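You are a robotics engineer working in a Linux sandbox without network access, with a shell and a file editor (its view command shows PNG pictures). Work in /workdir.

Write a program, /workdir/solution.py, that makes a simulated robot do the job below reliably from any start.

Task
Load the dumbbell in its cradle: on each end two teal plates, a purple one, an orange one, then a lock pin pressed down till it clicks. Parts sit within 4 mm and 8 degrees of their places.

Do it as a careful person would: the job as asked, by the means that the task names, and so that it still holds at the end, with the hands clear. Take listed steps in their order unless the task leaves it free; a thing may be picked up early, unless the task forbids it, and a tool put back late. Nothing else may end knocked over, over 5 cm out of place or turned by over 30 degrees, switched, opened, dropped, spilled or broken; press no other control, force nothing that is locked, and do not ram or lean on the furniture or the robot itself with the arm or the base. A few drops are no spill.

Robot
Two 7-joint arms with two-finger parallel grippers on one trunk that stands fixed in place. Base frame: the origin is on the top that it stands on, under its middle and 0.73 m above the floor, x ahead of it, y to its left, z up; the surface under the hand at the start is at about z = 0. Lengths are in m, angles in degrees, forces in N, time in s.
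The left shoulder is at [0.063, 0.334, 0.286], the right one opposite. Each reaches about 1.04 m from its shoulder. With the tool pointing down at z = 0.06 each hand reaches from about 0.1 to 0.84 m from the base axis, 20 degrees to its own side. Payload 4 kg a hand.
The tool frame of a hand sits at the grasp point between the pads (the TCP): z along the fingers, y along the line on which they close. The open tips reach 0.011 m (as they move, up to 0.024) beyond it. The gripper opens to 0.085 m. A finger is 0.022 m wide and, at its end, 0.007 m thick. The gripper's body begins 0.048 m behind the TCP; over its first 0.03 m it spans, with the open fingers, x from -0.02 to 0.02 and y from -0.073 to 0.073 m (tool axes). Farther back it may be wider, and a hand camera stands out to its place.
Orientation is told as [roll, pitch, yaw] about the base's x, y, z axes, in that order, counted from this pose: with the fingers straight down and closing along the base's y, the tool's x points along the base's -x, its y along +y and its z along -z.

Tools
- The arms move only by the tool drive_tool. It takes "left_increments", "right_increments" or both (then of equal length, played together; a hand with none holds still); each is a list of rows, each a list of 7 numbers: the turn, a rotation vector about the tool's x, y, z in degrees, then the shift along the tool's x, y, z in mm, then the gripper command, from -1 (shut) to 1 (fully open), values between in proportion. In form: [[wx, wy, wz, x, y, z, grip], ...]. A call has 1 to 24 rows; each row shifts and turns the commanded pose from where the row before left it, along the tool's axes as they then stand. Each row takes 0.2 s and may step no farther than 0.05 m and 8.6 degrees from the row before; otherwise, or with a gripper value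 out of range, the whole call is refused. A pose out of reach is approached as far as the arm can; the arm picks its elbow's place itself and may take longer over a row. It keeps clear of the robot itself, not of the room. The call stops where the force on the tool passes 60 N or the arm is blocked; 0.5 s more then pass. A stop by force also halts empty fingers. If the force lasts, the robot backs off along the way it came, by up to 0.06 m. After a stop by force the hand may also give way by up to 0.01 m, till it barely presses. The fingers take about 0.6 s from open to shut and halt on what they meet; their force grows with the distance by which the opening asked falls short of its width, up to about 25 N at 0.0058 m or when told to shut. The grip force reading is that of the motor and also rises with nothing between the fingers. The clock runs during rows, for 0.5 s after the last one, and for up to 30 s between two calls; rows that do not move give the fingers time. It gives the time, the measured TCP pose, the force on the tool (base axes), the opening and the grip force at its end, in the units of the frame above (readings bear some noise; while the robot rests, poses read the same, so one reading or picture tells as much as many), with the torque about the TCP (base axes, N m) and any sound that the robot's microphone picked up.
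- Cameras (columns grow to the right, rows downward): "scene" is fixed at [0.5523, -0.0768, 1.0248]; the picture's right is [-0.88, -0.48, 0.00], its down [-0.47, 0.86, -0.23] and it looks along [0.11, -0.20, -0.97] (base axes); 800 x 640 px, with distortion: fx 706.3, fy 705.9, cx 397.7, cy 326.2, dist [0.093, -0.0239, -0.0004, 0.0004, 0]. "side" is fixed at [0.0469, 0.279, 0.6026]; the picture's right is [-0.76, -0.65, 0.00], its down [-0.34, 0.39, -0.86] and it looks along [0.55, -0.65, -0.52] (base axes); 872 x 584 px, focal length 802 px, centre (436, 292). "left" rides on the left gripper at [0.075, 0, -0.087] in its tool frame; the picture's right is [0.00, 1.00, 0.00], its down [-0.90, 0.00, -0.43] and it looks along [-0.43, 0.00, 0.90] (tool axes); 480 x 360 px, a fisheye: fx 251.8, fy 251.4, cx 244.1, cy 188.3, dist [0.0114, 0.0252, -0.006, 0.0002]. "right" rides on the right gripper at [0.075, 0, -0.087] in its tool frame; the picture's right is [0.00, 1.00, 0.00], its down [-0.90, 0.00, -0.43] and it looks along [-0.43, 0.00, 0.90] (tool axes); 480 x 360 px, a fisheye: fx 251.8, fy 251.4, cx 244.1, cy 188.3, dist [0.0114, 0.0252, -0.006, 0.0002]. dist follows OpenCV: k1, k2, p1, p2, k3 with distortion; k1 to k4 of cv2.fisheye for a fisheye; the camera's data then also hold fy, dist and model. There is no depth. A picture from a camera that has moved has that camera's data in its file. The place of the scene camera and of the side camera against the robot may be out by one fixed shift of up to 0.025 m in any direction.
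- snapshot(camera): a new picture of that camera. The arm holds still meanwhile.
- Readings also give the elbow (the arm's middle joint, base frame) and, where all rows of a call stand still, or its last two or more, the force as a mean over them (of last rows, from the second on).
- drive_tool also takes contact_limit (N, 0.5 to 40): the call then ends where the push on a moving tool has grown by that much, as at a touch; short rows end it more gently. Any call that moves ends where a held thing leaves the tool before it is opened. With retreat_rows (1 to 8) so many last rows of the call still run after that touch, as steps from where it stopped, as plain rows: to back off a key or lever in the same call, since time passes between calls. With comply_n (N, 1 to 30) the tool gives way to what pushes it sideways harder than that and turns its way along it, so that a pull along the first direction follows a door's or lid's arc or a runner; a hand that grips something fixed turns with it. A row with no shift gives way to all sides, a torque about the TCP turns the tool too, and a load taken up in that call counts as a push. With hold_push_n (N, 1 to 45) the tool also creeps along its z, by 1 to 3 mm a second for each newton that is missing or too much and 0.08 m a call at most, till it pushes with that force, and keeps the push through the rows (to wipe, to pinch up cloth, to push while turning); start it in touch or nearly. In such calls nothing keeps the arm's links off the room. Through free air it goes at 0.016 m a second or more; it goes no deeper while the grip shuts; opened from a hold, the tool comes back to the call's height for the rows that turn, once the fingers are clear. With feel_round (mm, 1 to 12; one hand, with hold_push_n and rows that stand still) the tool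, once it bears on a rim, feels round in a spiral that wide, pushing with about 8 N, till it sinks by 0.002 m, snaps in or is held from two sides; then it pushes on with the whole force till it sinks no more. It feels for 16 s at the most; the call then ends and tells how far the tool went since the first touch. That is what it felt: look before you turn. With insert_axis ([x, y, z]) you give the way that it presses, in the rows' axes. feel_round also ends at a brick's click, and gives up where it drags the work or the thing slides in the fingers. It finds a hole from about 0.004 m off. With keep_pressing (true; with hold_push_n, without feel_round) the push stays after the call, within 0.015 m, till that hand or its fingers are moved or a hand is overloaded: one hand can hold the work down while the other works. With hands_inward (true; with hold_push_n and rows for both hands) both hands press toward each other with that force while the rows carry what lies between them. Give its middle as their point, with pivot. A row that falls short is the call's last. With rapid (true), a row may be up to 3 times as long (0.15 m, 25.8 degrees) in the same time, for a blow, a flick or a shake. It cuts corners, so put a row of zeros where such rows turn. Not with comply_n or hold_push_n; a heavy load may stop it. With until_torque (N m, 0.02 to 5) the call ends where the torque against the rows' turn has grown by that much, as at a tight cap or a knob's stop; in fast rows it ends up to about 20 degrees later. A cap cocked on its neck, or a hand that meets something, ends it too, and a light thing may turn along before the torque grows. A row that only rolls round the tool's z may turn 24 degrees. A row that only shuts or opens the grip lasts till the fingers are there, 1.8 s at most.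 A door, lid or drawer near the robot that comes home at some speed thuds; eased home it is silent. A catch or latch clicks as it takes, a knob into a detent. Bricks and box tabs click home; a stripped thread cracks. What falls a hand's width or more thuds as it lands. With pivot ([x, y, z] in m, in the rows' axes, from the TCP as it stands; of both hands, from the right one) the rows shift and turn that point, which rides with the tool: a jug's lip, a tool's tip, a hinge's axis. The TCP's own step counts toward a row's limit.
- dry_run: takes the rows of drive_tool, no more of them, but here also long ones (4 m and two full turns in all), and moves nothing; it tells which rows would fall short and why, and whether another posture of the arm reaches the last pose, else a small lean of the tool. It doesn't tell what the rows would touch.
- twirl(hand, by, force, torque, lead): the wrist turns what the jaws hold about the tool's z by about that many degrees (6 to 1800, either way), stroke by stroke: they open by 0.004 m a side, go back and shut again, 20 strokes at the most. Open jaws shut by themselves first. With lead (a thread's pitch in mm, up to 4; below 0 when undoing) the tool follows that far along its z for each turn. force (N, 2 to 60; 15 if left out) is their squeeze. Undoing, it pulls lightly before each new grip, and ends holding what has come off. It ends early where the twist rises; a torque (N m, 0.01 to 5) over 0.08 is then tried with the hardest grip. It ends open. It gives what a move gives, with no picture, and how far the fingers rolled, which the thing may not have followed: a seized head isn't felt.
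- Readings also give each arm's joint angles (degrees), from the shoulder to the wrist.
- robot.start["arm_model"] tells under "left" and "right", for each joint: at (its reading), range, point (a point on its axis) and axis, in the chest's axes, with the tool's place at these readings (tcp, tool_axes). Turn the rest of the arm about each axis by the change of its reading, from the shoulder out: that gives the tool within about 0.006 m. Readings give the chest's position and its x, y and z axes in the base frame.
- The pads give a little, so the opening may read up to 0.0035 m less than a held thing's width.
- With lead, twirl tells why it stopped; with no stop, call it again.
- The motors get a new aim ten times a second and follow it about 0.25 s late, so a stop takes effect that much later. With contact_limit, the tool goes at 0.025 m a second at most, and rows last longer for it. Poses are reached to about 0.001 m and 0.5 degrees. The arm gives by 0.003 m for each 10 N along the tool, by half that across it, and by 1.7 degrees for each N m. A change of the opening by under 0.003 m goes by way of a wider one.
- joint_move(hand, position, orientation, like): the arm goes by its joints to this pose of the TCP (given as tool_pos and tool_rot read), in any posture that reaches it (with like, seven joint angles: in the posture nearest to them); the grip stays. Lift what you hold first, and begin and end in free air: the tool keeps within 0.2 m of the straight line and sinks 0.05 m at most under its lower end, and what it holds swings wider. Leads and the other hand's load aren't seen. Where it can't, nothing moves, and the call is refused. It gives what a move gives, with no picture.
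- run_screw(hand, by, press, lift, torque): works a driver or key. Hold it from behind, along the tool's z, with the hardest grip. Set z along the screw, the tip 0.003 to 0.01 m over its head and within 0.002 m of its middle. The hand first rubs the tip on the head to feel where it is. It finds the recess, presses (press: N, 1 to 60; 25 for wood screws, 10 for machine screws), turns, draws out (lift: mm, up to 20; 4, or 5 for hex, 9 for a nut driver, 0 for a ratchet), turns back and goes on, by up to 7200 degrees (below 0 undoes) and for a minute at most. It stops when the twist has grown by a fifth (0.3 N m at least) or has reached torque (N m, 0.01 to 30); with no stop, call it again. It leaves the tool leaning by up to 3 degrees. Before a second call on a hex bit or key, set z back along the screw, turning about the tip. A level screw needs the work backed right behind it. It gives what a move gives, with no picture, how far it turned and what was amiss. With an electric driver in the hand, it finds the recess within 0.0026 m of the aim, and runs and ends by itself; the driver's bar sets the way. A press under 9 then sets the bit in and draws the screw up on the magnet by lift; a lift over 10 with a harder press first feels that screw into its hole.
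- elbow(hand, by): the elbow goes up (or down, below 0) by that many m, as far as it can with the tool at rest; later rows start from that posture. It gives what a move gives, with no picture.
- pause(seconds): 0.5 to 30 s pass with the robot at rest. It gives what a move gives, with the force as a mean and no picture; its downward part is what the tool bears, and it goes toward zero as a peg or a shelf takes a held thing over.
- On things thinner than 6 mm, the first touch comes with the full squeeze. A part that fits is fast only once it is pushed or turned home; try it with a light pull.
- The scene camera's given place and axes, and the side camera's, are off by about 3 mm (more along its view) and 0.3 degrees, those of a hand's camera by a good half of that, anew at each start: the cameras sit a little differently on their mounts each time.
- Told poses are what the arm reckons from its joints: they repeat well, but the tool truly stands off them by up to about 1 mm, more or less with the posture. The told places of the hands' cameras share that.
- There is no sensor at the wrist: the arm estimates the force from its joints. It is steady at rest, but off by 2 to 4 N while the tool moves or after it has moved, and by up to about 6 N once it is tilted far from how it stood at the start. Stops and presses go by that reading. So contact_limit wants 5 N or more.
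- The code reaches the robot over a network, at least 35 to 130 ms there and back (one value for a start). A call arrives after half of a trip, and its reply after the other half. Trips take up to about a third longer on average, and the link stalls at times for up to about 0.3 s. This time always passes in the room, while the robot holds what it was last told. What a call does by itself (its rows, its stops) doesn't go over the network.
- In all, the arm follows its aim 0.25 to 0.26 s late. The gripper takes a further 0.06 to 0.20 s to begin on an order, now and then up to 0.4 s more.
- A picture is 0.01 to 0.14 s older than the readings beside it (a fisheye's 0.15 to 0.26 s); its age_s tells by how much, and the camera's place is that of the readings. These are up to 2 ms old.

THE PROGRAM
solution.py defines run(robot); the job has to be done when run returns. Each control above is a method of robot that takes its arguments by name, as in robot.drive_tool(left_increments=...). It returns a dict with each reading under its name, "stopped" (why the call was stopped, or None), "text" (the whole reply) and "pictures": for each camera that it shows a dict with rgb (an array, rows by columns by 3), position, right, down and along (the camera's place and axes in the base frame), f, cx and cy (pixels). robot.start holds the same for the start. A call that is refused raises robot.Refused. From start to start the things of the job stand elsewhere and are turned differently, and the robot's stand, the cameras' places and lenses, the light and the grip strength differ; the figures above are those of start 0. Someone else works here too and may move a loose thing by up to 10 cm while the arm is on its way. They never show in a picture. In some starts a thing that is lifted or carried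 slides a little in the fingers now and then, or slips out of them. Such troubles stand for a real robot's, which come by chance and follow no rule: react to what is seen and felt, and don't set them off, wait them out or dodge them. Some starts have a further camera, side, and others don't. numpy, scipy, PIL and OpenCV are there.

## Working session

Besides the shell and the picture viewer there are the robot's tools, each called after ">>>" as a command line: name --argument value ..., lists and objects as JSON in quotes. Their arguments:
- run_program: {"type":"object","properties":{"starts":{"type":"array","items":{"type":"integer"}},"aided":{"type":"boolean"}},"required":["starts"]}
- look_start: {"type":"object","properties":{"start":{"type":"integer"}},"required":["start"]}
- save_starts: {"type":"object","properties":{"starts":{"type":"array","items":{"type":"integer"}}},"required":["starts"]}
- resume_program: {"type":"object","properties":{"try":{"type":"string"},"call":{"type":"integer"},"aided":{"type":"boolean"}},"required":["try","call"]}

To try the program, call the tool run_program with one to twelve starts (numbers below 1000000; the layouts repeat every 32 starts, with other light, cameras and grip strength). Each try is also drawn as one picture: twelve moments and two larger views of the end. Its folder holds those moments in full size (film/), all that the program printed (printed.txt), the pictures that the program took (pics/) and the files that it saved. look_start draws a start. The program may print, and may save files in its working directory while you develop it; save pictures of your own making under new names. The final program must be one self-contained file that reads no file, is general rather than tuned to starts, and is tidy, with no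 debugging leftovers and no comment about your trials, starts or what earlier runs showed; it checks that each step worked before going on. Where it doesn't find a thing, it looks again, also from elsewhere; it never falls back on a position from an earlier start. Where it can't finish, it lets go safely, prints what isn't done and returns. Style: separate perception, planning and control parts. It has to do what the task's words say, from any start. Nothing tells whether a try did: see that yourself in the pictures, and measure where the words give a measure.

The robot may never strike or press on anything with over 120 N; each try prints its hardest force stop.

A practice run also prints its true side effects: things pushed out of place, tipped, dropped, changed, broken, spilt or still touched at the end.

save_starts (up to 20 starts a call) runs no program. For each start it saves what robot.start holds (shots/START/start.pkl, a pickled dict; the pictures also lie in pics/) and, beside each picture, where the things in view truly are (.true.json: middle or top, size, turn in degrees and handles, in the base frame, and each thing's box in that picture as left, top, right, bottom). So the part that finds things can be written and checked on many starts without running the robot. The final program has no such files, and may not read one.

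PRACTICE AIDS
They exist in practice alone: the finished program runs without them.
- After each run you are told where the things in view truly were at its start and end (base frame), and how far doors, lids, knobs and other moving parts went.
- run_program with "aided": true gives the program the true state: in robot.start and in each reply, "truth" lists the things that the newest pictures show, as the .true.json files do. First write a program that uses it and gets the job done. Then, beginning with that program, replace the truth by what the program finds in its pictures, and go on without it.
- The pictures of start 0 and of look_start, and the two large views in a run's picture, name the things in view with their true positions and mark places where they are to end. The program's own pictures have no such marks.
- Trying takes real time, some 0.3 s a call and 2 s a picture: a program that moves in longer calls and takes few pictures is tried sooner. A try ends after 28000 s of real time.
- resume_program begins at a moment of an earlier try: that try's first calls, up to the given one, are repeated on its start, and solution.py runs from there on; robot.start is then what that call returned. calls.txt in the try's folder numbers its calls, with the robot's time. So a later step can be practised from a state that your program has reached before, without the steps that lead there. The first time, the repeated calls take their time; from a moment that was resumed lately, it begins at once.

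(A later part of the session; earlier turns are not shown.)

```bash
cd /workdir; cp -r src v/src_ctx12_start; for f in 52_grasps.py 54_planner.py 56_agenda.py 70_skills.py; do cp v/src_ctx11_start/$f src/$f; done; python3 dev/build.py; cat src/45_scene.py src/47_dumbbell.py
```

```text
2561 lines
# ======================================================================================
# Perception, part 3: what is where on the bench
# ======================================================================================

# The things of the job in the order in which they are looked for: how many there are, and
# the least rating and the least agreement with the outline at which one counts as found.
KIT = {"cradle": (1, 0.6, 0.3), "rack": (2, 0.75, 0.3), "teal": (4, 0.4, 0.5), "purple": (2, 0.35, 0.5),
       "orange": (2, 0.3, 0.45), "bar": (1, 0.6, 0.33), "rest": (1, 0.4, 0.58), "pin": (2, 0.45, 0.5)}
LEAST_OUTLINE = 12
# How near to the cradle's middle the leaflet may stand, and from where on the hand keeps out in any case.
NEAREST_FOOT, FARTHEST_FOOT = pose(-42 * MM * Y), pose(-125 * MM * Y)


def darkness(views, others, centres, normals, step):
    """Summed over the views: how much darker each centre is than the surface a step to either side."""
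    total = np.zeros(len(centres))
    for view in views:
        facing = np.clip(((unit(view.eye - centres) * normals).sum(1) - 0.3) / 0.4, 0, 1)
        seen = view.sees(centres, [*others, *view.blockers])
        left, middle, right = (View.sample(view.map("light"), view.project(centres + side * step))
                               for side in (-1, 0, 1))
        total += seen * facing * (np.clip(np.minimum(left, right) - middle, -0.05, 0.6) - 0.04)
    return total


def hole_roll(bar, views, others):
    """The least turn about its axis that brings the bar's pin holes to where the views show them.

    None if they show no holes.
    """
    rolls = np.arange(-180, 180, 3.0)
    ups = np.array([turn(bar.axis, roll) @ bar.frame[:3, 2] for roll in rolls])
    dark = sum(darkness(views, others, bar.position + end * PIN_HOLE * bar.axis + SLEEVE_RADIUS * ups,
                        ups, 6 * MM * bar.axis) for end in ENDS)
    dark = ndimage.gaussian_filter1d(dark + np.roll(dark, len(rolls) // 2), 2, mode="wrap")
    return wrapped(rolls[dark.argmax()], 180) if dark.max() > 0.4 else None


def unevenness(bar, views, others):
    """How uneven the sides and the bottoms of the bar's blocks look.

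    They are plain if the bar's frame is the right way up; if not, they show a chamfer or the lettering.
    """
    total = 0.0
    for view, end in itertools.product(views, ENDS):
        xs, side, bottom = end * np.linspace(36, 46, 8), np.linspace(-4, 12, 9), np.linspace(-4, 4, 7)
        for normal, face in ((Y, lattice(xs, [14], side)), (-Y, lattice(xs, [-14], side)),
                             (-Z, lattice(xs, bottom, [-14]))):
            points = apply(bar.frame, face)
            facing = unit(view.eye - points.mean(0)) @ bar.frame[:3, :3] @ normal
            seen = view.sees(points, [*others, *view.blockers])
            if facing > 0.6 and seen.mean() > 0.7:
                light = View.sample(view.map("light"), view.project(points[seen]))
                total += np.minimum(np.abs(light - np.median(light)), 0.2).mean() - 0.04
    return total


def read_direction(rack, views):
    """Turns the rack's frame round if the hole in its block shows at the other end."""
    ends = apply(rack.frame, RACK_HOLE * [[1, 1, 1], [-1, 1, 1]])
    dark = darkness(views, [], ends, np.array([Z, Z]), 7 * MM * rack.frame[:3, 1])
    if dark[1] > dark[0] + 0.8:
        rack.frame = turned(rack.frame, Z, 180)


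def leaflet_foot(view, cradle):
    """A line, in the cradle's frame, a little before the edge on which the bright leaflet stands."""
    lines = np.array([pose(y * MM * Y, turn(Z, yaw)) for y in range(-240, -62) for yaw in np.arange(-24, 24, 0.5)])
    placed = cradle.frame @ lines
    points = lattice(range(-200, 101, 6), (-3, 3), [0]) @ placed[:, :3, :3].transpose(0, 2, 1) + placed[:, None, :3, 3]
    light = View.sample(view.map("light"), view.project(points))
    steps = np.clip(light[:, 0::2] - light[:, 1::2], -0.05, 0.1).mean(1)
    best = (steps + 0.1 * lines[:, 1, 3]).argmax()
    return lines[best] @ pose(12 * MM * Y) if steps[best] > 0.06 else NEAREST_FOOT


def pocket(rack, slot, colour):
    """The frame of a plate that stands in this slot of the rack."""
    return rack.frame @ pose([slot * MM, 0, RACK_FLOOR + PLATE_RADIUS[colour]])


def is_upright(pin):
    return angle_between(pin.axis, -Z) < 30


def lies_flat(thing):
    """Whether it is a plate with one face on the bench."""
    return (thing.kind in PLATE_RADIUS and abs(thing.axis[2]) > 0.995
            and thing.position[2] < PLATE_THICKNESS[thing.kind] / 2 + 2.5 * MM)


def mated(first, second):
    """Whether one of the two passes through the other, or lies in its notches."""
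    pair = {"plate" if thing.kind in PLATE_RADIUS else thing.kind: thing for thing in (first, second)}
    if pair.keys() == {"rack", "pin"}:
        return (angle_between(pair["pin"].axis, -Z) < 20
                and np.hypot(*(apply(pair["rack"].frame, RACK_HOLE) - pair["pin"].position)[:2]) < 7 * MM)
    return "bar" in pair and len(pair) == 2 and "rack" not in pair


def usual_leeway(thing, shift, angle):
    """The freedom of a thing whose height is known already."""
    if thing.kind in FURNITURE:
        return leeway([shift, shift, 0], [0, 0, angle])
    if lies_flat(thing):
        return leeway([shift, shift, 0], 0)
    if thing.kind == "bar":
        return leeway([shift, shift, 0.3], [0, 0.3, angle], axes_along(thing.axis))
    return leeway([shift, shift, 0.3], [1, 1, angle])


def displace(things, frame):
    """Moves the things as one, so that the first comes into the frame."""
    motion = frame @ np.linalg.inv(things[0].frame)
    for thing in things:
        thing.frame = motion @ thing.frame


class Scene:
    """The things found so far."""

    def __init__(self):
        self.things = []
        self.clicked = []               # the pins that were pressed home
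        self.leaflet_foot = NEAREST_FOOT
        self.top_odds = {}              # for a bar: how much speaks for its frame being the right way up

    def of(self, *kinds):
        return [thing for thing in self.things if thing.kind in kinds]

    def one(self, kind):
        return self.of(kind)[0]

    def without(self, *things):
        return [thing for thing in self.things if thing not in things]

    def forget(self, *things):
        self.things = self.without(*things)

    def missing(self):
        return [kind for kind, (count, _, _) in KIT.items() if len(self.of(kind)) < count]

    def backdrops(self, cradle):
        """The rooms behind the cradle that the hand keeps out of, cut back behind any part that has rolled there."""
        points = np.vstack([cradle.position, *(part.skin for part in self.of("pin", *PLATE_RADIUS))])
        for frame in (cradle.frame @ self.leaflet_foot, cradle.frame @ FARTHEST_FOOT):
            local = apply(inverse(frame), points)
            cut = -local[local @ (Y + BACKDROP_SLOPE * Z) < 0, 1].min(initial=0)
            yield Thing("backdrop", backdrop_shape(round(cut / MM)), frame)

    def confirm(self, thing, views, allowed=None, guesses=None, load=(), lenience=0.0):
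        """Refits the thing, from its own frame or the best of some guesses; its load moves along.

        True if the views show it about there, False if they don't, None if it is out of their sight.
        """
        allowed = usual_leeway(thing, 3, 4) if allowed is None else allowed
        others, found, least = self.without(thing), [], KIT[thing.kind][2] - lenience
        for frame in guesses or [thing.frame]:
            trial = thing.at(frame)
            fit([trial], views, [allowed], others)
            share, length = agreement(trial, views, others)
            if length >= LEAST_OUTLINE and share >= least:
                found.append(((share - 0.25) * length, trial.frame))
        if not found:
            share, length = agreement(thing, views, others)
            return None if length < LEAST_OUTLINE else bool(share >= least)
        displace([thing, *load], max(found, key=lambda entry: entry[0])[1])
        return True

    def confirm_held(self, thing, tool, views):
        """Refits a thing that is in the fingers, where it may have slid down or swung."""
        axes = axes_from(tool[:3, 1], Z)
        # A pin is too small to show its distance, and its head is dull in the shade of the fingers.
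        sideways, lenience = (0.5, 0.25) if thing.kind == "pin" else (1.5, 0.15)
        guesses = [shifted(thing.frame, -slide * MM * axes[:, 1]) for slide in (0, 8, 16, 24)]
        return self.confirm(thing, views, leeway([sideways, 6, 0.5], [0.5, 0.5, 5], axes), guesses, lenience=lenience)

    def examine_bar(self, views):
        """Refits the bar in all its freedoms. Returns whether it is clear by now where its top is."""
        bar = self.one("bar")
        others = self.without(bar)
        self.confirm(bar, views, leeway(4, [0, 3, 3], bar.frame[:3, :3]))
        roll = hole_roll(bar, views, others)
        if roll is None:
            return False
        bar.frame = turned(bar.frame, bar.axis, roll)
        both = [bar.at(turned(bar.frame, bar.axis, half)) for half in (0, 180)]
        for trial in both:
            fit([trial], views, [leeway(0.3, [10, 0, 0], trial.frame[:3, :3])], others, (4, 3, 2))
        odds = self.top_odds.get(bar, 0) + unevenness(both[1], views, others) - unevenness(both[0], views, others)
        odds += Dumbbell(self).top_odds_by_height()
        bar.frame, self.top_odds[bar] = both[int(odds < 0)].frame, abs(odds)
        return abs(odds) > 0.25

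    def _overlaps(self, thing, depth=3.5 * MM):
        """Whether the thing would stand in the bench or in another thing."""
        points = thing.skin
        for other in self.without(thing):
            distances = other.distances(points, MM)
            deep = (distances < -depth).any()
            wide = thing.kind != "pin" and (distances < -MM).sum() > len(points) / 12
            if (deep or wide) and not mated(thing, other):
                return True
            if other.kind == thing.kind and np.linalg.norm(other.position - thing.position) < 8 * MM:
                return True
        return points[:, 2].min() < -depth

    def _floats(self, thing):
        """Whether nothing would bear the thing. That is known only once all that could bear it is found."""
        if set(self.missing()) - {thing.kind, "pin"}:
            return False
        return all(other.clearance(thing.skin, 6 * MM) > 5 * MM for other in (BENCH, *self.things))

    def _likely_places(self, kind):
        """Frames in which a thing of this kind would be at home."""
        racks, ends = self.of("rack"), list(itertools.product(self.of("bar"), ENDS))
        if kind == "pin":
            mouths = [apply(rack.frame, RACK_HOLE) for rack in racks]
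            mouths += [apply(bar.frame, pin_mouth(end)) + rise * Z for bar, end in ends for rise in PIN_RISES]
            return [pose(mouth + PIN_HEAD / 2 * Z, axes_along(-Z)) for mouth in mouths]
        if kind in PLATE_RADIUS:
            return ([pocket(rack, slot, kind) for rack in racks for slot in RACK_SLOTS]
                    + [bar.frame @ pose([end * along, 0, -PLATE_SAG]) for bar, end in ends
                       for along in np.arange(plate_place(0), BAR_END, 6 * MM)])
        if kind == "bar":
            return [shifted(cradle.frame, SEAT_HEIGHT * Z) for cradle in self.of("cradle")]
        return []

    def _fitted(self, kind, frame, views, at_home):
        """The thing fitted from this frame on, and how well it agrees with the views."""
        thing = make(kind, frame)
        if at_home or kind in FURNITURE:
            allowed = usual_leeway(thing, 4, 4)
        else:
            allowed = leeway(5, [0, 4, 4], frame[:3, :3]) if kind == "bar" else leeway(5, 12)
        fit([thing], views, [allowed], self.things)
        if lies_flat(thing):
            thing.frame = pose(np.r_[thing.position[:2], PLATE_THICKNESS[kind] / 2], axes_along(Z))
            fit([thing], views, [usual_leeway(thing, 3, 0)], self.things)
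        if kind == "rack":
            read_direction(thing, views)
        if kind == "cradle" and thing.axis[0] < 0:
            thing.frame = turned(thing.frame, Z, 180)
        share, length = agreement(thing, views, self.things)
        possible = length >= LEAST_OUTLINE and not self._overlaps(thing) and not self._floats(thing)
        return thing, share * possible, (share - 0.5) * length if possible else -np.inf

    def _pin_variants(self, frame, search):
        """The same head with its shaft pointing in the likeliest directions."""
        frames = np.array([pose(frame[:3, 3], axes) for axes in attitudes((0, 30, -90, 90), 360, 15)])
        chosen = []
        for variant in frames[np.argsort(-search.rate("pin", frames))]:
            if (len(chosen) < 6 and all(angle_between(variant[:3, 0], other[:3, 0]) > 35 for other in chosen)
                    and not self._overlaps(make("pin", variant), 7 * MM)):
                chosen.append(variant)
        return chosen or [frame]

    def _find(self, kind, views, search):
        count, least_rating, least_share = KIT[kind]
        for postures in (None, *POSTURES[kind]):
            wanted, at_home = count - len(self.of(kind)), postures is None
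            if not wanted:
                return
            if at_home:
                offers = [(frame, search.rate(kind, frame[None])[0]) for frame in self._likely_places(kind)]
            else:
                offers = [(frame, rating) for frame, rating in search.candidates(kind, postures, 12)
                          if kind == "pin" or not self._overlaps(make(kind, frame), 7 * MM)][:wanted + 3]
            found = []
            for frame, rating in offers:
                if rating >= least_rating:
                    frames = self._pin_variants(frame, search) if kind == "pin" and not at_home else [frame]
                    thing, share, _ = max((self._fitted(kind, variant, views, at_home) for variant in frames),
                                          key=lambda result: result[2])
                    found.append((share + rating / 2, share, thing))
            for _, share, thing in sorted(found, key=lambda entry: -entry[0]):
                if len(self.of(kind)) < count and share >= least_share and not self._overlaps(thing):
                    self.things.append(thing)
                    search.add(thing)

    def calibrate(self, views):
        """Corrects the camera's place by the things whose heights are known."""
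        known = self.of("cradle", "rack") + [plate for plate in self.of(*PLATE_RADIUS) if self.rack_of(plate)]
        fit(known, views, [usual_leeway(thing, 3, 2) for thing in known], self.things, (5, 3, 2), leeway(2, 0.2))

    def rack_of(self, thing):
        """The rack in whose pocket or block the thing stands, if any."""
        for rack in self.of("rack") if thing.kind in ("pin", *PLATE_RADIUS) else ():
            homes = ([apply(rack.frame, RACK_HOLE) + PIN_HEAD / 2 * Z] if thing.kind == "pin" else
                     [pocket(rack, slot, thing.kind)[:3, 3] for slot in RACK_SLOTS])
            if np.linalg.norm(homes - thing.position, axis=1).min() < 8 * MM:
                return rack
        return None

    def riders(self, rack):
        """The plates and pins that the rack carries."""
        return [thing for thing in self.of("pin", *PLATE_RADIUS)
                if (np.abs(apply(inverse(rack.frame), thing.position)) < rack.shape.high)[:2].all()]

    def update(self, views, low, high):
        """Drops the things that the views contradict, and looks for the missing ones in an area."""
        first = not self.things
        gone, fixed = [], self.of("cradle")
        if self.of("bar") and (dumbbell := Dumbbell(self)).seated:
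            fixed += [dumbbell.bar, *dumbbell.parts()]
            gone += dumbbell.refit(views, dumbbell.outer_parts())
        gone += [thing for thing in self.without(*fixed) if self.confirm(thing, views) is False]
        self.forget(*gone)
        if not self.missing():
            return
        search = Search(views, low, high)
        for thing in self.things:
            search.add(thing)
        for kind in KIT:
            self._find(kind, views, search)
            if first and self.things and kind in ("cradle", "teal", "orange"):
                self.calibrate(views)
class Dumbbell:
    """How far the dumbbell is put together, read from the scene."""

    def __init__(self, scene):
        self.scene, self.cradle, self.bar = scene, scene.one("cradle"), scene.one("bar")
        self.offset = apply(inverse(self.cradle.frame), self.bar.position) - SEAT_HEIGHT * Z
        self.roll = angle_between(self.bar.frame[:3, 2], Z)
        self.in_cradle = (np.abs(self.offset) < 12 * MM).all() and abs(self.bar.axis @ self.cradle.axis) > 0.99
        self.seated = self.in_cradle and self.roll < 8 and (np.abs(self.offset) < 3.5 * MM).all()

    def top_odds_by_height(self):
        """The notches take the bar only with its top up; upside down it stays high on them."""
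        if not self.in_cradle or abs(wrapped(self.roll, 180)) > 10 or 3 * MM < self.offset[2] < 6.5 * MM:
            return 0
        return 10 if (self.offset[2] < 5 * MM) == (self.roll < 90) else -10

    def _local(self, thing):
        return apply(inverse(self.bar.frame), thing.position)

    def plates(self, end):
        """The plates on this end, from the collar outwards."""
        places = {plate: self._local(plate) * [end, 1, 1] for plate in self.scene.of(*PLATE_RADIUS)}
        return sorted((plate for plate, (x, y, z) in places.items() if 0 < x < BAR_END and np.hypot(y, z) < 8 * MM),
                      key=lambda plate: places[plate][0])

    def next_kind(self):
        """What has to be put in its place next."""
        return (*LOADING_ORDER, "pin", "pin")[min(len(self.plates(end)) for end in ENDS)] if self.seated else "bar"

    def in_order(self, end):
        colours = tuple(plate.kind for plate in self.plates(end))
        return colours == LOADING_ORDER[:len(colours)]

    def looseness(self, end):
        """How far the outermost plate stands off its place."""
        plates = self.plates(end)
        return end * self._local(plates[-1])[0] - plate_place(len(plates) - 1) if plates else 0.0

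    def is_tight(self, end):
        holds_pin_up = self.pin(end) and self.pin_rise(end) > 12 * MM
        return self.looseness(end) < (0.8 if holds_pin_up else 2) * MM

    def _pin_offset(self, pin, end):
        return self._local(pin) - pin_mouth(end) - PIN_HEAD / 2 * Z

    def pin(self, end):
        """The pin that stands in this end's hole, if any."""
        return next((pin for pin in self.scene.of("pin") if is_upright(pin)
                     and (np.abs(self._pin_offset(pin, end)) < [5 * MM, 5 * MM, PIN_SHAFT]).all()), None)

    def pin_rise(self, end):
        return self._pin_offset(self.pin(end), end)[2]

    def is_locked(self, end):
        return self.pin(end) in self.scene.clicked and self.pin_rise(end) < 2.5 * MM

    def parts(self):
        return [part for end in ENDS for part in (*self.plates(end), self.pin(end)) if part]

    def square_up(self):
        """Gives a seated bar the pose that the notches leave it, and centres the notches on it."""
        if self.seated:
            self.cradle.frame = self.cradle.frame @ pose([0, self.offset[1], 0])
            if self.bar.axis @ self.cradle.axis < 0:
                self.bar.frame = turned(self.bar.frame, Z, 180)
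            displace([self.bar, *self.parts()], self._seat())

    def _seat(self):
        seat = self.cradle.frame @ pose([self.offset[0], 0, SEAT_HEIGHT])
        return seat if seat[:3, 0] @ self.bar.axis > 0 else turned(seat, Z, 180)

    def outer_parts(self):
        """The parts that show well: the pins, and the last plate on each end."""
        return [part for end in ENDS for part in (*self.plates(end)[-1:], self.pin(end)) if part]

    def refit(self, views, parts):
        """Refits the seated bar and some parts on it. Returns those that the views contradict."""
        axes = self.bar.frame[:3, :3]
        verdicts = [self.scene.confirm(self.bar, views, leeway([1.5, 0.4, 0], 0, axes), [self._seat()], self.parts())]
        for part in parts:
            along = self._local(part)[0]
            if part.kind == "pin":
                guesses = [pose(pin_mouth(np.sign(along)) + (PIN_HEAD / 2 + rise) * Z, axes_along(-Z))
                           for rise in PIN_RISES]
                allowed = leeway([0.2, 0.2, 1], [1, 1, 0], axes)
            else:
                guesses, allowed = [pose([along, 0, -PLATE_SAG])], leeway([2, 0.1, 0], [0, 0.5, 0.5], axes)
            verdicts.append(self.scene.confirm(part, views, allowed, [self.bar.frame @ guess for guess in guesses]))
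        return [thing for thing, verdict in zip([self.bar, *parts], verdicts) if verdict is False]
```

```bash
cd /workdir; cat src/56_agenda.py src/70_skills.py
```

```text
# ======================================================================================
# Planning, part 4: what to do next
# ======================================================================================

MARGINS = (2.5 * MM, 1.2 * MM, 0.0)


class Agenda:
    """Chooses the next step from the state of the scene."""

    def __init__(self, reach, scene):
        self.reach, self.scene = reach, scene
        self.rack_homes = []
        self.steps_taken = self.setbacks = self.setbacks_in_a_row = 0
        self._last_place = np.zeros(3)
        self._random = np.random.default_rng(0)

    def planner(self, margin=MARGINS[0]):
        things = itertools.chain(self.scene.things, *map(self.scene.backdrops, self.scene.of("cradle")))
        return Planner(self.reach, things, margin, lambda: min(self.setbacks, 3) * self._random.random())

    def next_step(self):
        """The first step that can be done, with as wide a margin as possible; None if there is none."""
        self.steps_taken += 1
        step = next(filter(None, self._steps([self.planner(margin) for margin in MARGINS])), None)
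        if step:
            self._last_place = step.thing.position.copy()
        return step

    def _steps(self, planners):
        """The job's own steps. A loose part is moved for no other gain if it balks, or if they lead nowhere."""
        dumbbell = Dumbbell(self.scene)
        loose = [part for part in self.scene.of(*PLATE_RADIUS, "pin")
                 if part not in dumbbell.parts() and not self.scene.rack_of(part)]
        if self.setbacks_in_a_row % 3 == 2:
            balking = [part for part in loose if np.linalg.norm(part.position - self._last_place) < 25 * MM]
            for part, planner in itertools.product(balking, planners):
                yield from self._freeing(planner, part)
        for planner in planners:
            yield from self._options(planner)
        wanted = [part for part in loose if part.kind == dumbbell.next_kind()]
        hemmed_in = [part for part in loose if part not in wanted and not self._lies_free(planners[0], part)]
        for part, planner in itertools.product(wanted + hemmed_in, planners):
            yield from self._freeing(planner, part)

    def way_back(self, thing, grasp, origin):
        """Where to put a held thing that cannot go on, standing or lying as it did at its origin."""
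        before = thing.at(origin)
        spots = self._free_spots(thing, origin[2, 3] - before.skin[:, 2].min())
        berths = self._free_blocks(thing) if thing.kind == "pin" and is_upright(before) else []
        berths += [] if self.scene.rack_of(before) else [bench_berth([origin])]
        berths += [bench_berth([pose(spot, origin[:3, :3])]) for spot in spots]
        plans = (self.planner(margin).transfer(thing, berth, grasp) for berth in berths for margin in MARGINS)
        return next(filter(None, plans), None)

    def note_haul(self, rack):
        """Remembers where a rack stood before it was first hauled."""
        if all(rack is not self._rack_from(home) for home in self.rack_homes):
            self.rack_homes.append(rack.frame)

    def undone(self):
        """What is still to do, in words."""
        if not (self.scene.of("cradle") and self.scene.of("bar")):
            return ["the bar or its cradle was not found, so nothing could be checked"]
        dumbbell = Dumbbell(self.scene)
        left = [] if dumbbell.seated else ["the bar is not seated in the cradle"]
        for end, name in ENDS.items():
            if lacking := LOADING_ORDER[len(dumbbell.plates(end)):]:
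                left.append(f"the {name} end lacks plates ({', '.join(lacking)})")
            if not dumbbell.in_order(end) or not dumbbell.is_tight(end):
                left.append(f"the plates on the {name} end are not in their places")
            if not dumbbell.is_locked(end):
                left.append(f"the {name} end is not locked")
        return left + ["a rack is not back in its place" for _ in self._strayed_racks()]

    def _options(self, planner):
        dumbbell = Dumbbell(self.scene)
        if not all(map(dumbbell.in_order, ENDS)):
            return
        for end in ENDS:
            if not dumbbell.is_tight(end):
                yield planner.shove(dumbbell, end) if dumbbell.seated else planner.pull_off(dumbbell, end)
                return
        loose_pins = [pin for pin in self.scene.of("pin") if pin not in map(dumbbell.pin, ENDS)]
        fewest = min(len(dumbbell.plates(end)) for end in ENDS)
        if fewest < len(LOADING_ORDER):
            for pin in loose_pins:
                if (np.abs(apply(inverse(dumbbell.cradle.frame), pin.position)[:2]) < (0.165, 0.075)).all():
                    yield from self._parking(planner, pin)
            if dumbbell.seated:
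                yield from self._clearing_for(self._loading, planner, loose_pins)
            else:
                yield from self._clearing_for(self._seating, planner, loose_pins)
            return
        for end, pin in itertools.product(ENDS, loose_pins):
            if not dumbbell.pin(end) and is_upright(pin):
                yield planner.transfer(pin, hole_berth(dumbbell.bar, end))
        for pin in loose_pins:
            yield from self._parking(planner, pin)
        for end in ENDS:
            if dumbbell.pin(end) and not dumbbell.is_locked(end):
                yield planner.press(dumbbell, end)
        for rack, home in self._strayed_racks():
            riders, shift = self.scene.riders(rack), home[:3, 3] - rack.position
            if planner.slides([rack, *riders], shift):
                yield planner.haul(rack, riders, shift)

    def _clearing_for(self, options, planner, pins):
        """The options; failing those, the parking of a pin that stands in their way."""
        yield from options(planner)
        for gone in (*([pin] for pin in pins), pins):
            if any(options(planner.supposing(gone))):
                for pin in gone:
                    yield from self._parking(planner, pin)

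    def _seating(self, planner):
        """The bar into the cradle: a quarter turn at a time if it is rolled, by way of a freer place if hemmed in."""
        dumbbell = Dumbbell(self.scene)
        bar, berths = dumbbell.bar, [cradle_berth(dumbbell.cradle)]
        if dumbbell.roll > (100 if dumbbell.in_cradle else 30):
            berths.append(cradle_berth(dumbbell.cradle, (-90, 90)))
        for berth in berths:
            yield planner.transfer(bar, berth)
        level = turn(np.cross(Z, bar.axis), 90 - angle_between(bar.axis, Z)) @ bar.frame[:3, :3]
        for spot, yaw in itertools.product(self._free_spots(bar, COLLAR_RADIUS), range(0, 360, 45)):
            moved = bar.at(pose(spot, turn(Z, yaw - bearing(bar.axis)) @ level))
            aside = planner.transfer(bar, bench_berth([moved.frame]))
            if aside and any(planner.supposing([bar], [moved]).transfer(moved, berth) for berth in berths):
                yield aside

    def _loading(self, planner):
        """The next plate onto the lighter end; if it cannot go there at once, it is first put handier."""
        dumbbell = Dumbbell(self.scene)
        end = min(ENDS, key=lambda end: len(dumbbell.plates(end)))
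        index = len(dumbbell.plates(end))
        berth = sleeve_berth(dumbbell.bar, end, index)
        entry = berth.frame(berth.seats[0], berth.lead)[:3, 3]
        plates = sorted((plate for plate in self.scene.of(LOADING_ORDER[index]) if plate not in dumbbell.parts()),
                        key=lambda plate: np.linalg.norm(plate.position - entry))
        for plate in plates:
            yield planner.transfer(plate, berth)
            if not self.scene.rack_of(plate) and planner.is_grippable(plate):
                yield from self._standing_up(planner, plate, berth)
        for plate in plates:
            if self.scene.rack_of(plate):
                yield from self._fetching(planner, self.scene.rack_of(plate), plate, berth)

    def _standing_up(self, planner, plate, berth):
        """A plate that fell badly is stood on its rim at a free spot, from where it can go to the berth."""
        for spot in self._free_spots(plate, PLATE_RADIUS[plate.kind]):
            stood = [plate.at(pose(spot, turn(Z, yaw))) for yaw in range(0, 180, 30)]
            ways = [side * trial.axis for trial in stood for side in (1, -1)
                    if planner.supposing([plate], [trial]).transfer(trial, berth)]
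            if ways:
                yield planner.transfer(plate, bench_berth(spun(spot, ways, 15)))

    def _fetching(self, planner, rack, plate, berth):
        """Hauls of a rack, shortest first, after which the plate is well within reach."""
        riders = self.scene.riders(rack)
        nearer = rack.axis * np.sign(rack.axis @ (self.reach.shoulder - rack.position))
        for spare, distance, skew in itertools.product((12 * MM, 3 * MM), np.arange(20, 131, 10) * MM, (0, -20, 20)):
            way = turn(Z, skew) @ nearer
            short = planner.supposing([rack, *riders], [thing.at(shifted(thing.frame, (distance - spare) * way))
                                                        for thing in (rack, *riders) if thing is not plate])
            moved = plate.at(shifted(plate.frame, (distance - spare) * way))
            if planner.slides([rack, *riders], distance * way) and short.supposing(added=[moved]).transfer(moved, berth):
                yield planner.haul(rack, riders, distance * way)

    def _parking(self, planner, pin):
        """The pin into the block of a rack; if it lies badly for that, to a free spot first."""
        if self.scene.rack_of(pin) or not planner.is_grippable(pin):
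            return
        berths = self._free_blocks(pin)
        for berth in berths:
            yield planner.transfer(pin, berth)
        if not is_upright(pin):
            ways = sorted(map(heading, range(0, 360, 45)), key=lambda way: angle_between(way, pin.axis))
            for spot, way in itertools.product(self._free_spots(pin, PIN_RADIUS), ways):
                laid = pin.at(pose(spot, axes_along(way)))
                if any(planner.supposing([pin], [laid]).transfer(laid, berth) for berth in berths):
                    yield planner.transfer(pin, bench_berth(spun(spot, [way], 15)))

    def _freeing(self, planner, part):
        """Moves that give a loose part more room: it is carried clear, or else dragged or pushed out."""
        if part.kind == "pin":
            yield from self._parking(planner, part)
        level = [heading(degrees) for degrees in range(0, 360, 30)]
        postures = ([(PIN_RADIUS, level)] if part.kind == "pin" else
                    [(PLATE_RADIUS[part.kind], level), (PLATE_THICKNESS[part.kind] / 2, [Z, -Z])])
        for height, directions in postures:
            for spot in self._free_spots(part, height):
                yield planner.transfer(part, bench_berth(spun(spot, directions, 15)))
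        outward = self._free_spots(part, 0)[0] - part.position
        ways = sorted(map(heading, range(0, 360, 20)), key=lambda way: planner.chance() - way @ unit(outward))
        for way, distance in itertools.product(ways, (60 * MM, 40 * MM, 25 * MM)):
            moved = part.at(shifted(part.frame, distance * way))
            if planner.slides([part], distance * way) and planner.supposing([part], [moved]).is_grippable(moved):
                yield planner.haul(part, [], distance * way) or planner.poke(part, distance * way)

    def _lies_free(self, planner, part):
        room = min(other.clearance(part.skin, 30 * MM) for other in self.scene.without(part))
        return room > 20 * MM and planner.is_grippable(part)

    def _free_blocks(self, pin):
        """The berths for the pin in the racks that carry no other pin, the nearest first."""
        racks = [rack for rack in self.scene.of("rack")
                 if all(thing.kind != "pin" or thing is pin for thing in self.scene.riders(rack))]
        racks.sort(key=lambda rack: np.linalg.norm(rack.position - self.reach.shoulder))
        return [block_berth(rack) for rack in racks]

    def _free_spots(self, thing, height):
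        """A few places over the bench, beside the cradle, that have much room round them."""
        spots = apply(self.scene.one("cradle").frame,
                      lattice((*range(-260, -179, 20), 180, 200), range(0, 121, 20), [height / MM]))
        room = [min(other.clearance(spot[None], 70 * MM) for other in self.scene.without(thing)) for spot in spots]
        chosen = []
        for spot in spots[np.argsort(0.02 * np.linalg.norm(spots - thing.position, axis=1) - room)]:
            if all(np.linalg.norm(spot - other) > 55 * MM for other in (thing.position, *chosen)):
                chosen.append(spot)
        return chosen[:3]

    def _rack_from(self, home):
        return min(self.scene.of("rack"), key=lambda rack: np.linalg.norm(rack.position - home[:3, 3]))

    def _strayed_racks(self):
        """The racks that were hauled away, each with the frame that it came from."""
        for home in self.rack_homes:
            rack = self._rack_from(home)
            if np.linalg.norm(rack.position - home[:3, 3]) > 12 * MM:
                yield rack, pose(home[:3, 3], rack.frame[:3, :3])
# ======================================================================================
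# Control, part 2: carrying out the steps, and checking each
# ======================================================================================

STILL_ROWS = 3
TOUCH_FORCE, HAUL_FORCE = 10, 30
SEATING_OVERRUN = 3 * MM
EMPTY_STEP, LOADED_STEP = 45 * MM, 14 * MM
# Where a way in is tried, one try after the other: how far (mm) beside the seat, in two directions.
NUDGES = ((0, 0), (2, 0), (-2, 0), (4, 0), (-4, 0), (0, 1.8), (0, -1.8))


class Worker:
    """Does the agenda's steps with one arm and keeps the scene up to date."""

    def __init__(self, arm, scene, agenda):
        self.arm, self.reach, self.scene, self.agenda = arm, arm.reach, scene, agenda
        self.taken = None               # the thing in the fingers, its grasp and the frame that it came from

    def perform(self, step):
        {Transfer: self._transfer, Haul: self._haul, Poke: self._poke, Stroke: self._stroke}[type(step)](*step)

    # ---- getting about and looking

    def _follow(self, route, opening):
        if route is None:
            raise Trouble("there is no free way for the hand")
        step = LOADED_STEP if self.taken else EMPTY_STEP
        self.arm.move(route[0], step=min(step, 30 * MM))
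        self.arm.raise_elbow()
        self.arm.opening = opening
        self.arm.move(*route[1:-1], step=step)
        self.arm.raise_elbow()
        self.arm.move(route[-1], step=min(step, 30 * MM), rest=STILL_ROWS)

    def travel(self, tool, opening, planner=None):
        if self.taken:
            raise Trouble("the hand is not free")
        self._follow((planner or self.agenda.planner()).route(self.arm.aim, tool, opening), opening)

    def look_from(self, sights, planner=None):
        """Pictures for the sights (target, yaw, slant, distance) that the hand can take safely."""
        planner, views = planner or self.agenda.planner(), []
        for tool in (planner.vantage(*sight) for sight in sights):
            if tool is not None:
                self.travel(tool, FULL_OPENING, planner)
                views.append(self.arm.look())
        return views

    def examine_bar(self, slant):
        """Looks at the bar from both its sides. Returns whether that showed its roll."""
        bar = self.scene.one("bar")
        views = self.look_from([(bar.position, bearing(bar.axis) + side, slant, 0.22) for side in (90, 270)])
        clear = bool(views) and self.scene.examine_bar(views)
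        Dumbbell(self.scene).square_up()
        return clear

    def _check(self, thing, view):
        """Refits a thing that should stand in view, with what it stands on or carries."""
        dumbbell = Dumbbell(self.scene)
        if dumbbell.seated and thing in (dumbbell.bar, *dumbbell.parts()):
            gone = thing in dumbbell.refit([view], [] if thing is dumbbell.bar else [thing])
        else:
            load = self.scene.riders(thing) if thing.kind == "rack" else []
            gone = thing not in (BENCH, dumbbell.cradle) and self.scene.confirm(thing, [view], load=load) is False
        if gone:
            raise Trouble(f"the {name_of(thing)} is not where it should be")

    # ---- gripping

    def _descend(self, tool):
        if self.arm.feel(self.reach.backed(tool, 0.6 * HOVER), tool, force=TOUCH_FORCE) > 2.5 * MM:
            raise Trouble("the fingers met something on their way down")

    def _take(self, thing, grasp):
        self.travel(self.reach.backed(thing.frame @ grasp.stance, HOVER), grasp.opening)
        self._check(thing, self.arm.look())
        if not self.agenda.planner(-MM).can_grip(thing, grasp):
            raise Trouble(f"the {name_of(thing)} lies too badly for this grip")
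        self._descend(thing.frame @ grasp.stance)
        self.arm.set_opening(0)
        if abs(self.arm.gap + MM - grasp.width) > 4 * MM:
            self.arm.set_opening(grasp.opening)
            raise Trouble(f"the fingers did not close on the {name_of(thing)}")

    def _withdraw(self):
        self.arm.move(self.reach.backed(self.arm.aim, RETREAT), step=15 * MM, rest=STILL_ROWS)

    def _let_go(self, opening):
        self.arm.set_opening(opening)
        self.taken = None
        self._withdraw()

    def _grasp_as_seen(self, thing, grasp, view):
        """The grasp, corrected for how the thing now sits in the fingers. Glare can hide a pin's small head."""
        thing.frame = self.arm.tool @ inverse(grasp.hold)
        shown = self.scene.confirm_held(thing, self.arm.tool, [view])
        if self.arm.gap < grasp.width / 2 or (shown is False and thing.kind != "pin"):
            raise Trouble(f"the {name_of(thing)} is not in the fingers as it should be")
        return grasp.holding(thing, self.arm.tool)

    # ---- the steps

    def _transfer(self, thing, grasp, placement):
        self._take(thing, grasp)
        rack, grip = self.scene.rack_of(thing), self.arm.aim
        self.taken = thing, grasp, grip @ inverse(grasp.hold)
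        self.arm.move(self.reach.within(shifted(grip, LIFT * Z)), step=10 * MM, rest=STILL_ROWS)
        view = self.arm.look()
        self._grasp_as_seen(thing, grasp, view)
        if rack and self.scene.confirm(rack, [view], load=[r for r in self.scene.riders(rack) if r is not thing]) is False:
            self.arm.feel(grip, force=TOUCH_FORCE)
            self._let_go(grasp.opening)
            raise Trouble(f"the rack came along with the {name_of(thing)}")
        self._deliver(thing, grasp, placement)

    def _deliver(self, thing, grasp, placement):
        """Carries the held thing to its berth and lets it go there."""
        held = grasp.holding(thing, self.arm.tool)
        self._follow(self.agenda.planner().carry(thing, held, self.arm.aim, placement, low=True), 0)
        berth, seat = placement.berth, placement.seat
        short = self._insert(thing, grasp, berth, seat)
        self._let_go(grasp.width + RELEASE_PLAY)
        thing.frame = berth.resting(seat, short)
        if thing.kind == "bar":
            self.examine_bar(35)
        else:
            self._check(thing, self.arm.look())

    def _insert(self, thing, grasp, berth, seat):
        """Takes the held thing into its seat. Returns how far short of the seat it is."""
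        for nudge in NUDGES:
            view = self.arm.look()
            seen = self._grasp_as_seen(thing, grasp, view)
            self._check(berth.host, view)
            plans = (self.agenda.planner(margin).placement(thing, seen, berth, seat) for margin in MARGINS)
            placement = next(filter(None, plans), None)
            if placement is None:
                raise Trouble(f"the {name_of(thing)} sits too badly in the fingers")
            aimed = placement.short or -SEATING_OVERRUN
            nudged = berth.nudged(seat, seen.hold, nudge)
            start, goal = (berth.frame(nudged, short) @ seen.hold for short in (berth.lead, aimed))
            self.arm.move(start, step=10 * MM, rest=2)
            self.arm.trim()
            short = aimed + self.arm.feel(goal, force=berth.force, step=berth.pace)
            if self.arm.gap < grasp.width / 2:
                raise Trouble(f"the {name_of(thing)} slipped out of the fingers")
            if short <= berth.slack + berth.grace:
                return short
            self.arm.move(start, step=10 * MM, rest=STILL_ROWS)
        raise Trouble(f"the {name_of(thing)} would not go into its place")

    def _haul(self, thing, grasp, goal):
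        self._take(thing, grasp)
        start = self.arm.tool
        short = self.arm.feel(goal @ grasp.stance, force=HAUL_FORCE if thing.kind == "rack" else TOUCH_FORCE)
        if thing.kind != "rack":
            self._let_go(grasp.opening)
            return self.scene.forget(thing)
        self.agenda.note_haul(thing)
        displace([thing, *self.scene.riders(thing)], shifted(thing.frame, (self.arm.tool - start)[:3, 3] * [1, 1, 0]))
        self._let_go(grasp.opening)
        self._check(thing, self.arm.look())
        if short > 10 * MM:
            raise Trouble("the rack would not slide")

    def _poke(self, thing, start, end):
        self.travel(self.reach.backed(start, HOVER), 0)
        self._descend(start)
        self.arm.feel(end, force=TOUCH_FORCE, step=3 * MM)
        self.arm.move(between(self.arm.aim, start, 0.1), step=5 * MM)
        self._withdraw()
        self.scene.forget(thing)

    def _stroke(self, thing, home, opening, start, end, overruns, force):
        self.travel(self.reach.backed(start, HOVER), opening)
        self._descend(start)
        way, arrived = unit((end - start)[:3, 3]), False
        for overrun in overruns:
            short = self.arm.feel(shifted(end, overrun * way), force=force, step=3 * MM) - overrun
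            arrived = self.arm.heard_click or short < MM
            if arrived or self.arm.reply["stopped"]:
                break
        self.arm.move(shifted(self.arm.aim, -5 * MM * way), step=5 * MM)
        self._withdraw()
        if thing.kind == "pin":
            if not arrived:
                raise Trouble("the pin did not click home")
            self.scene.clicked.append(thing)
        thing.frame = home
        self._check(thing, self.arm.look())

    # ---- after a setback

    def _still_holds(self):
        return self.taken and self.arm.gap > self.taken[1].width / 2

    def put_back(self):
        """Takes what the hand still holds back to a safe place, and gets the hand clear."""
        if not self._still_holds():
            return self._let_go(self.arm.gap + RELEASE_PLAY)
        thing, grasp, origin = self.taken
        thing.frame = self.arm.tool @ inverse(grasp.hold)
        way_back = self.agenda.way_back(thing, grasp.holding(thing, self.arm.tool), origin)
        if way_back is None:
            raise Trouble(f"there is no way back for the {name_of(thing)}")
        return self._deliver(*way_back)

    def put_down(self):
        """Lowers what the hand holds onto whatever lies under it, and lets go."""
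        if self._still_holds():
            self.arm.feel(shifted(self.arm.aim, -self.arm.aim[2, 3] * Z), force=TOUCH_FORCE)
        self._let_go(self.arm.gap + RELEASE_PLAY)
```

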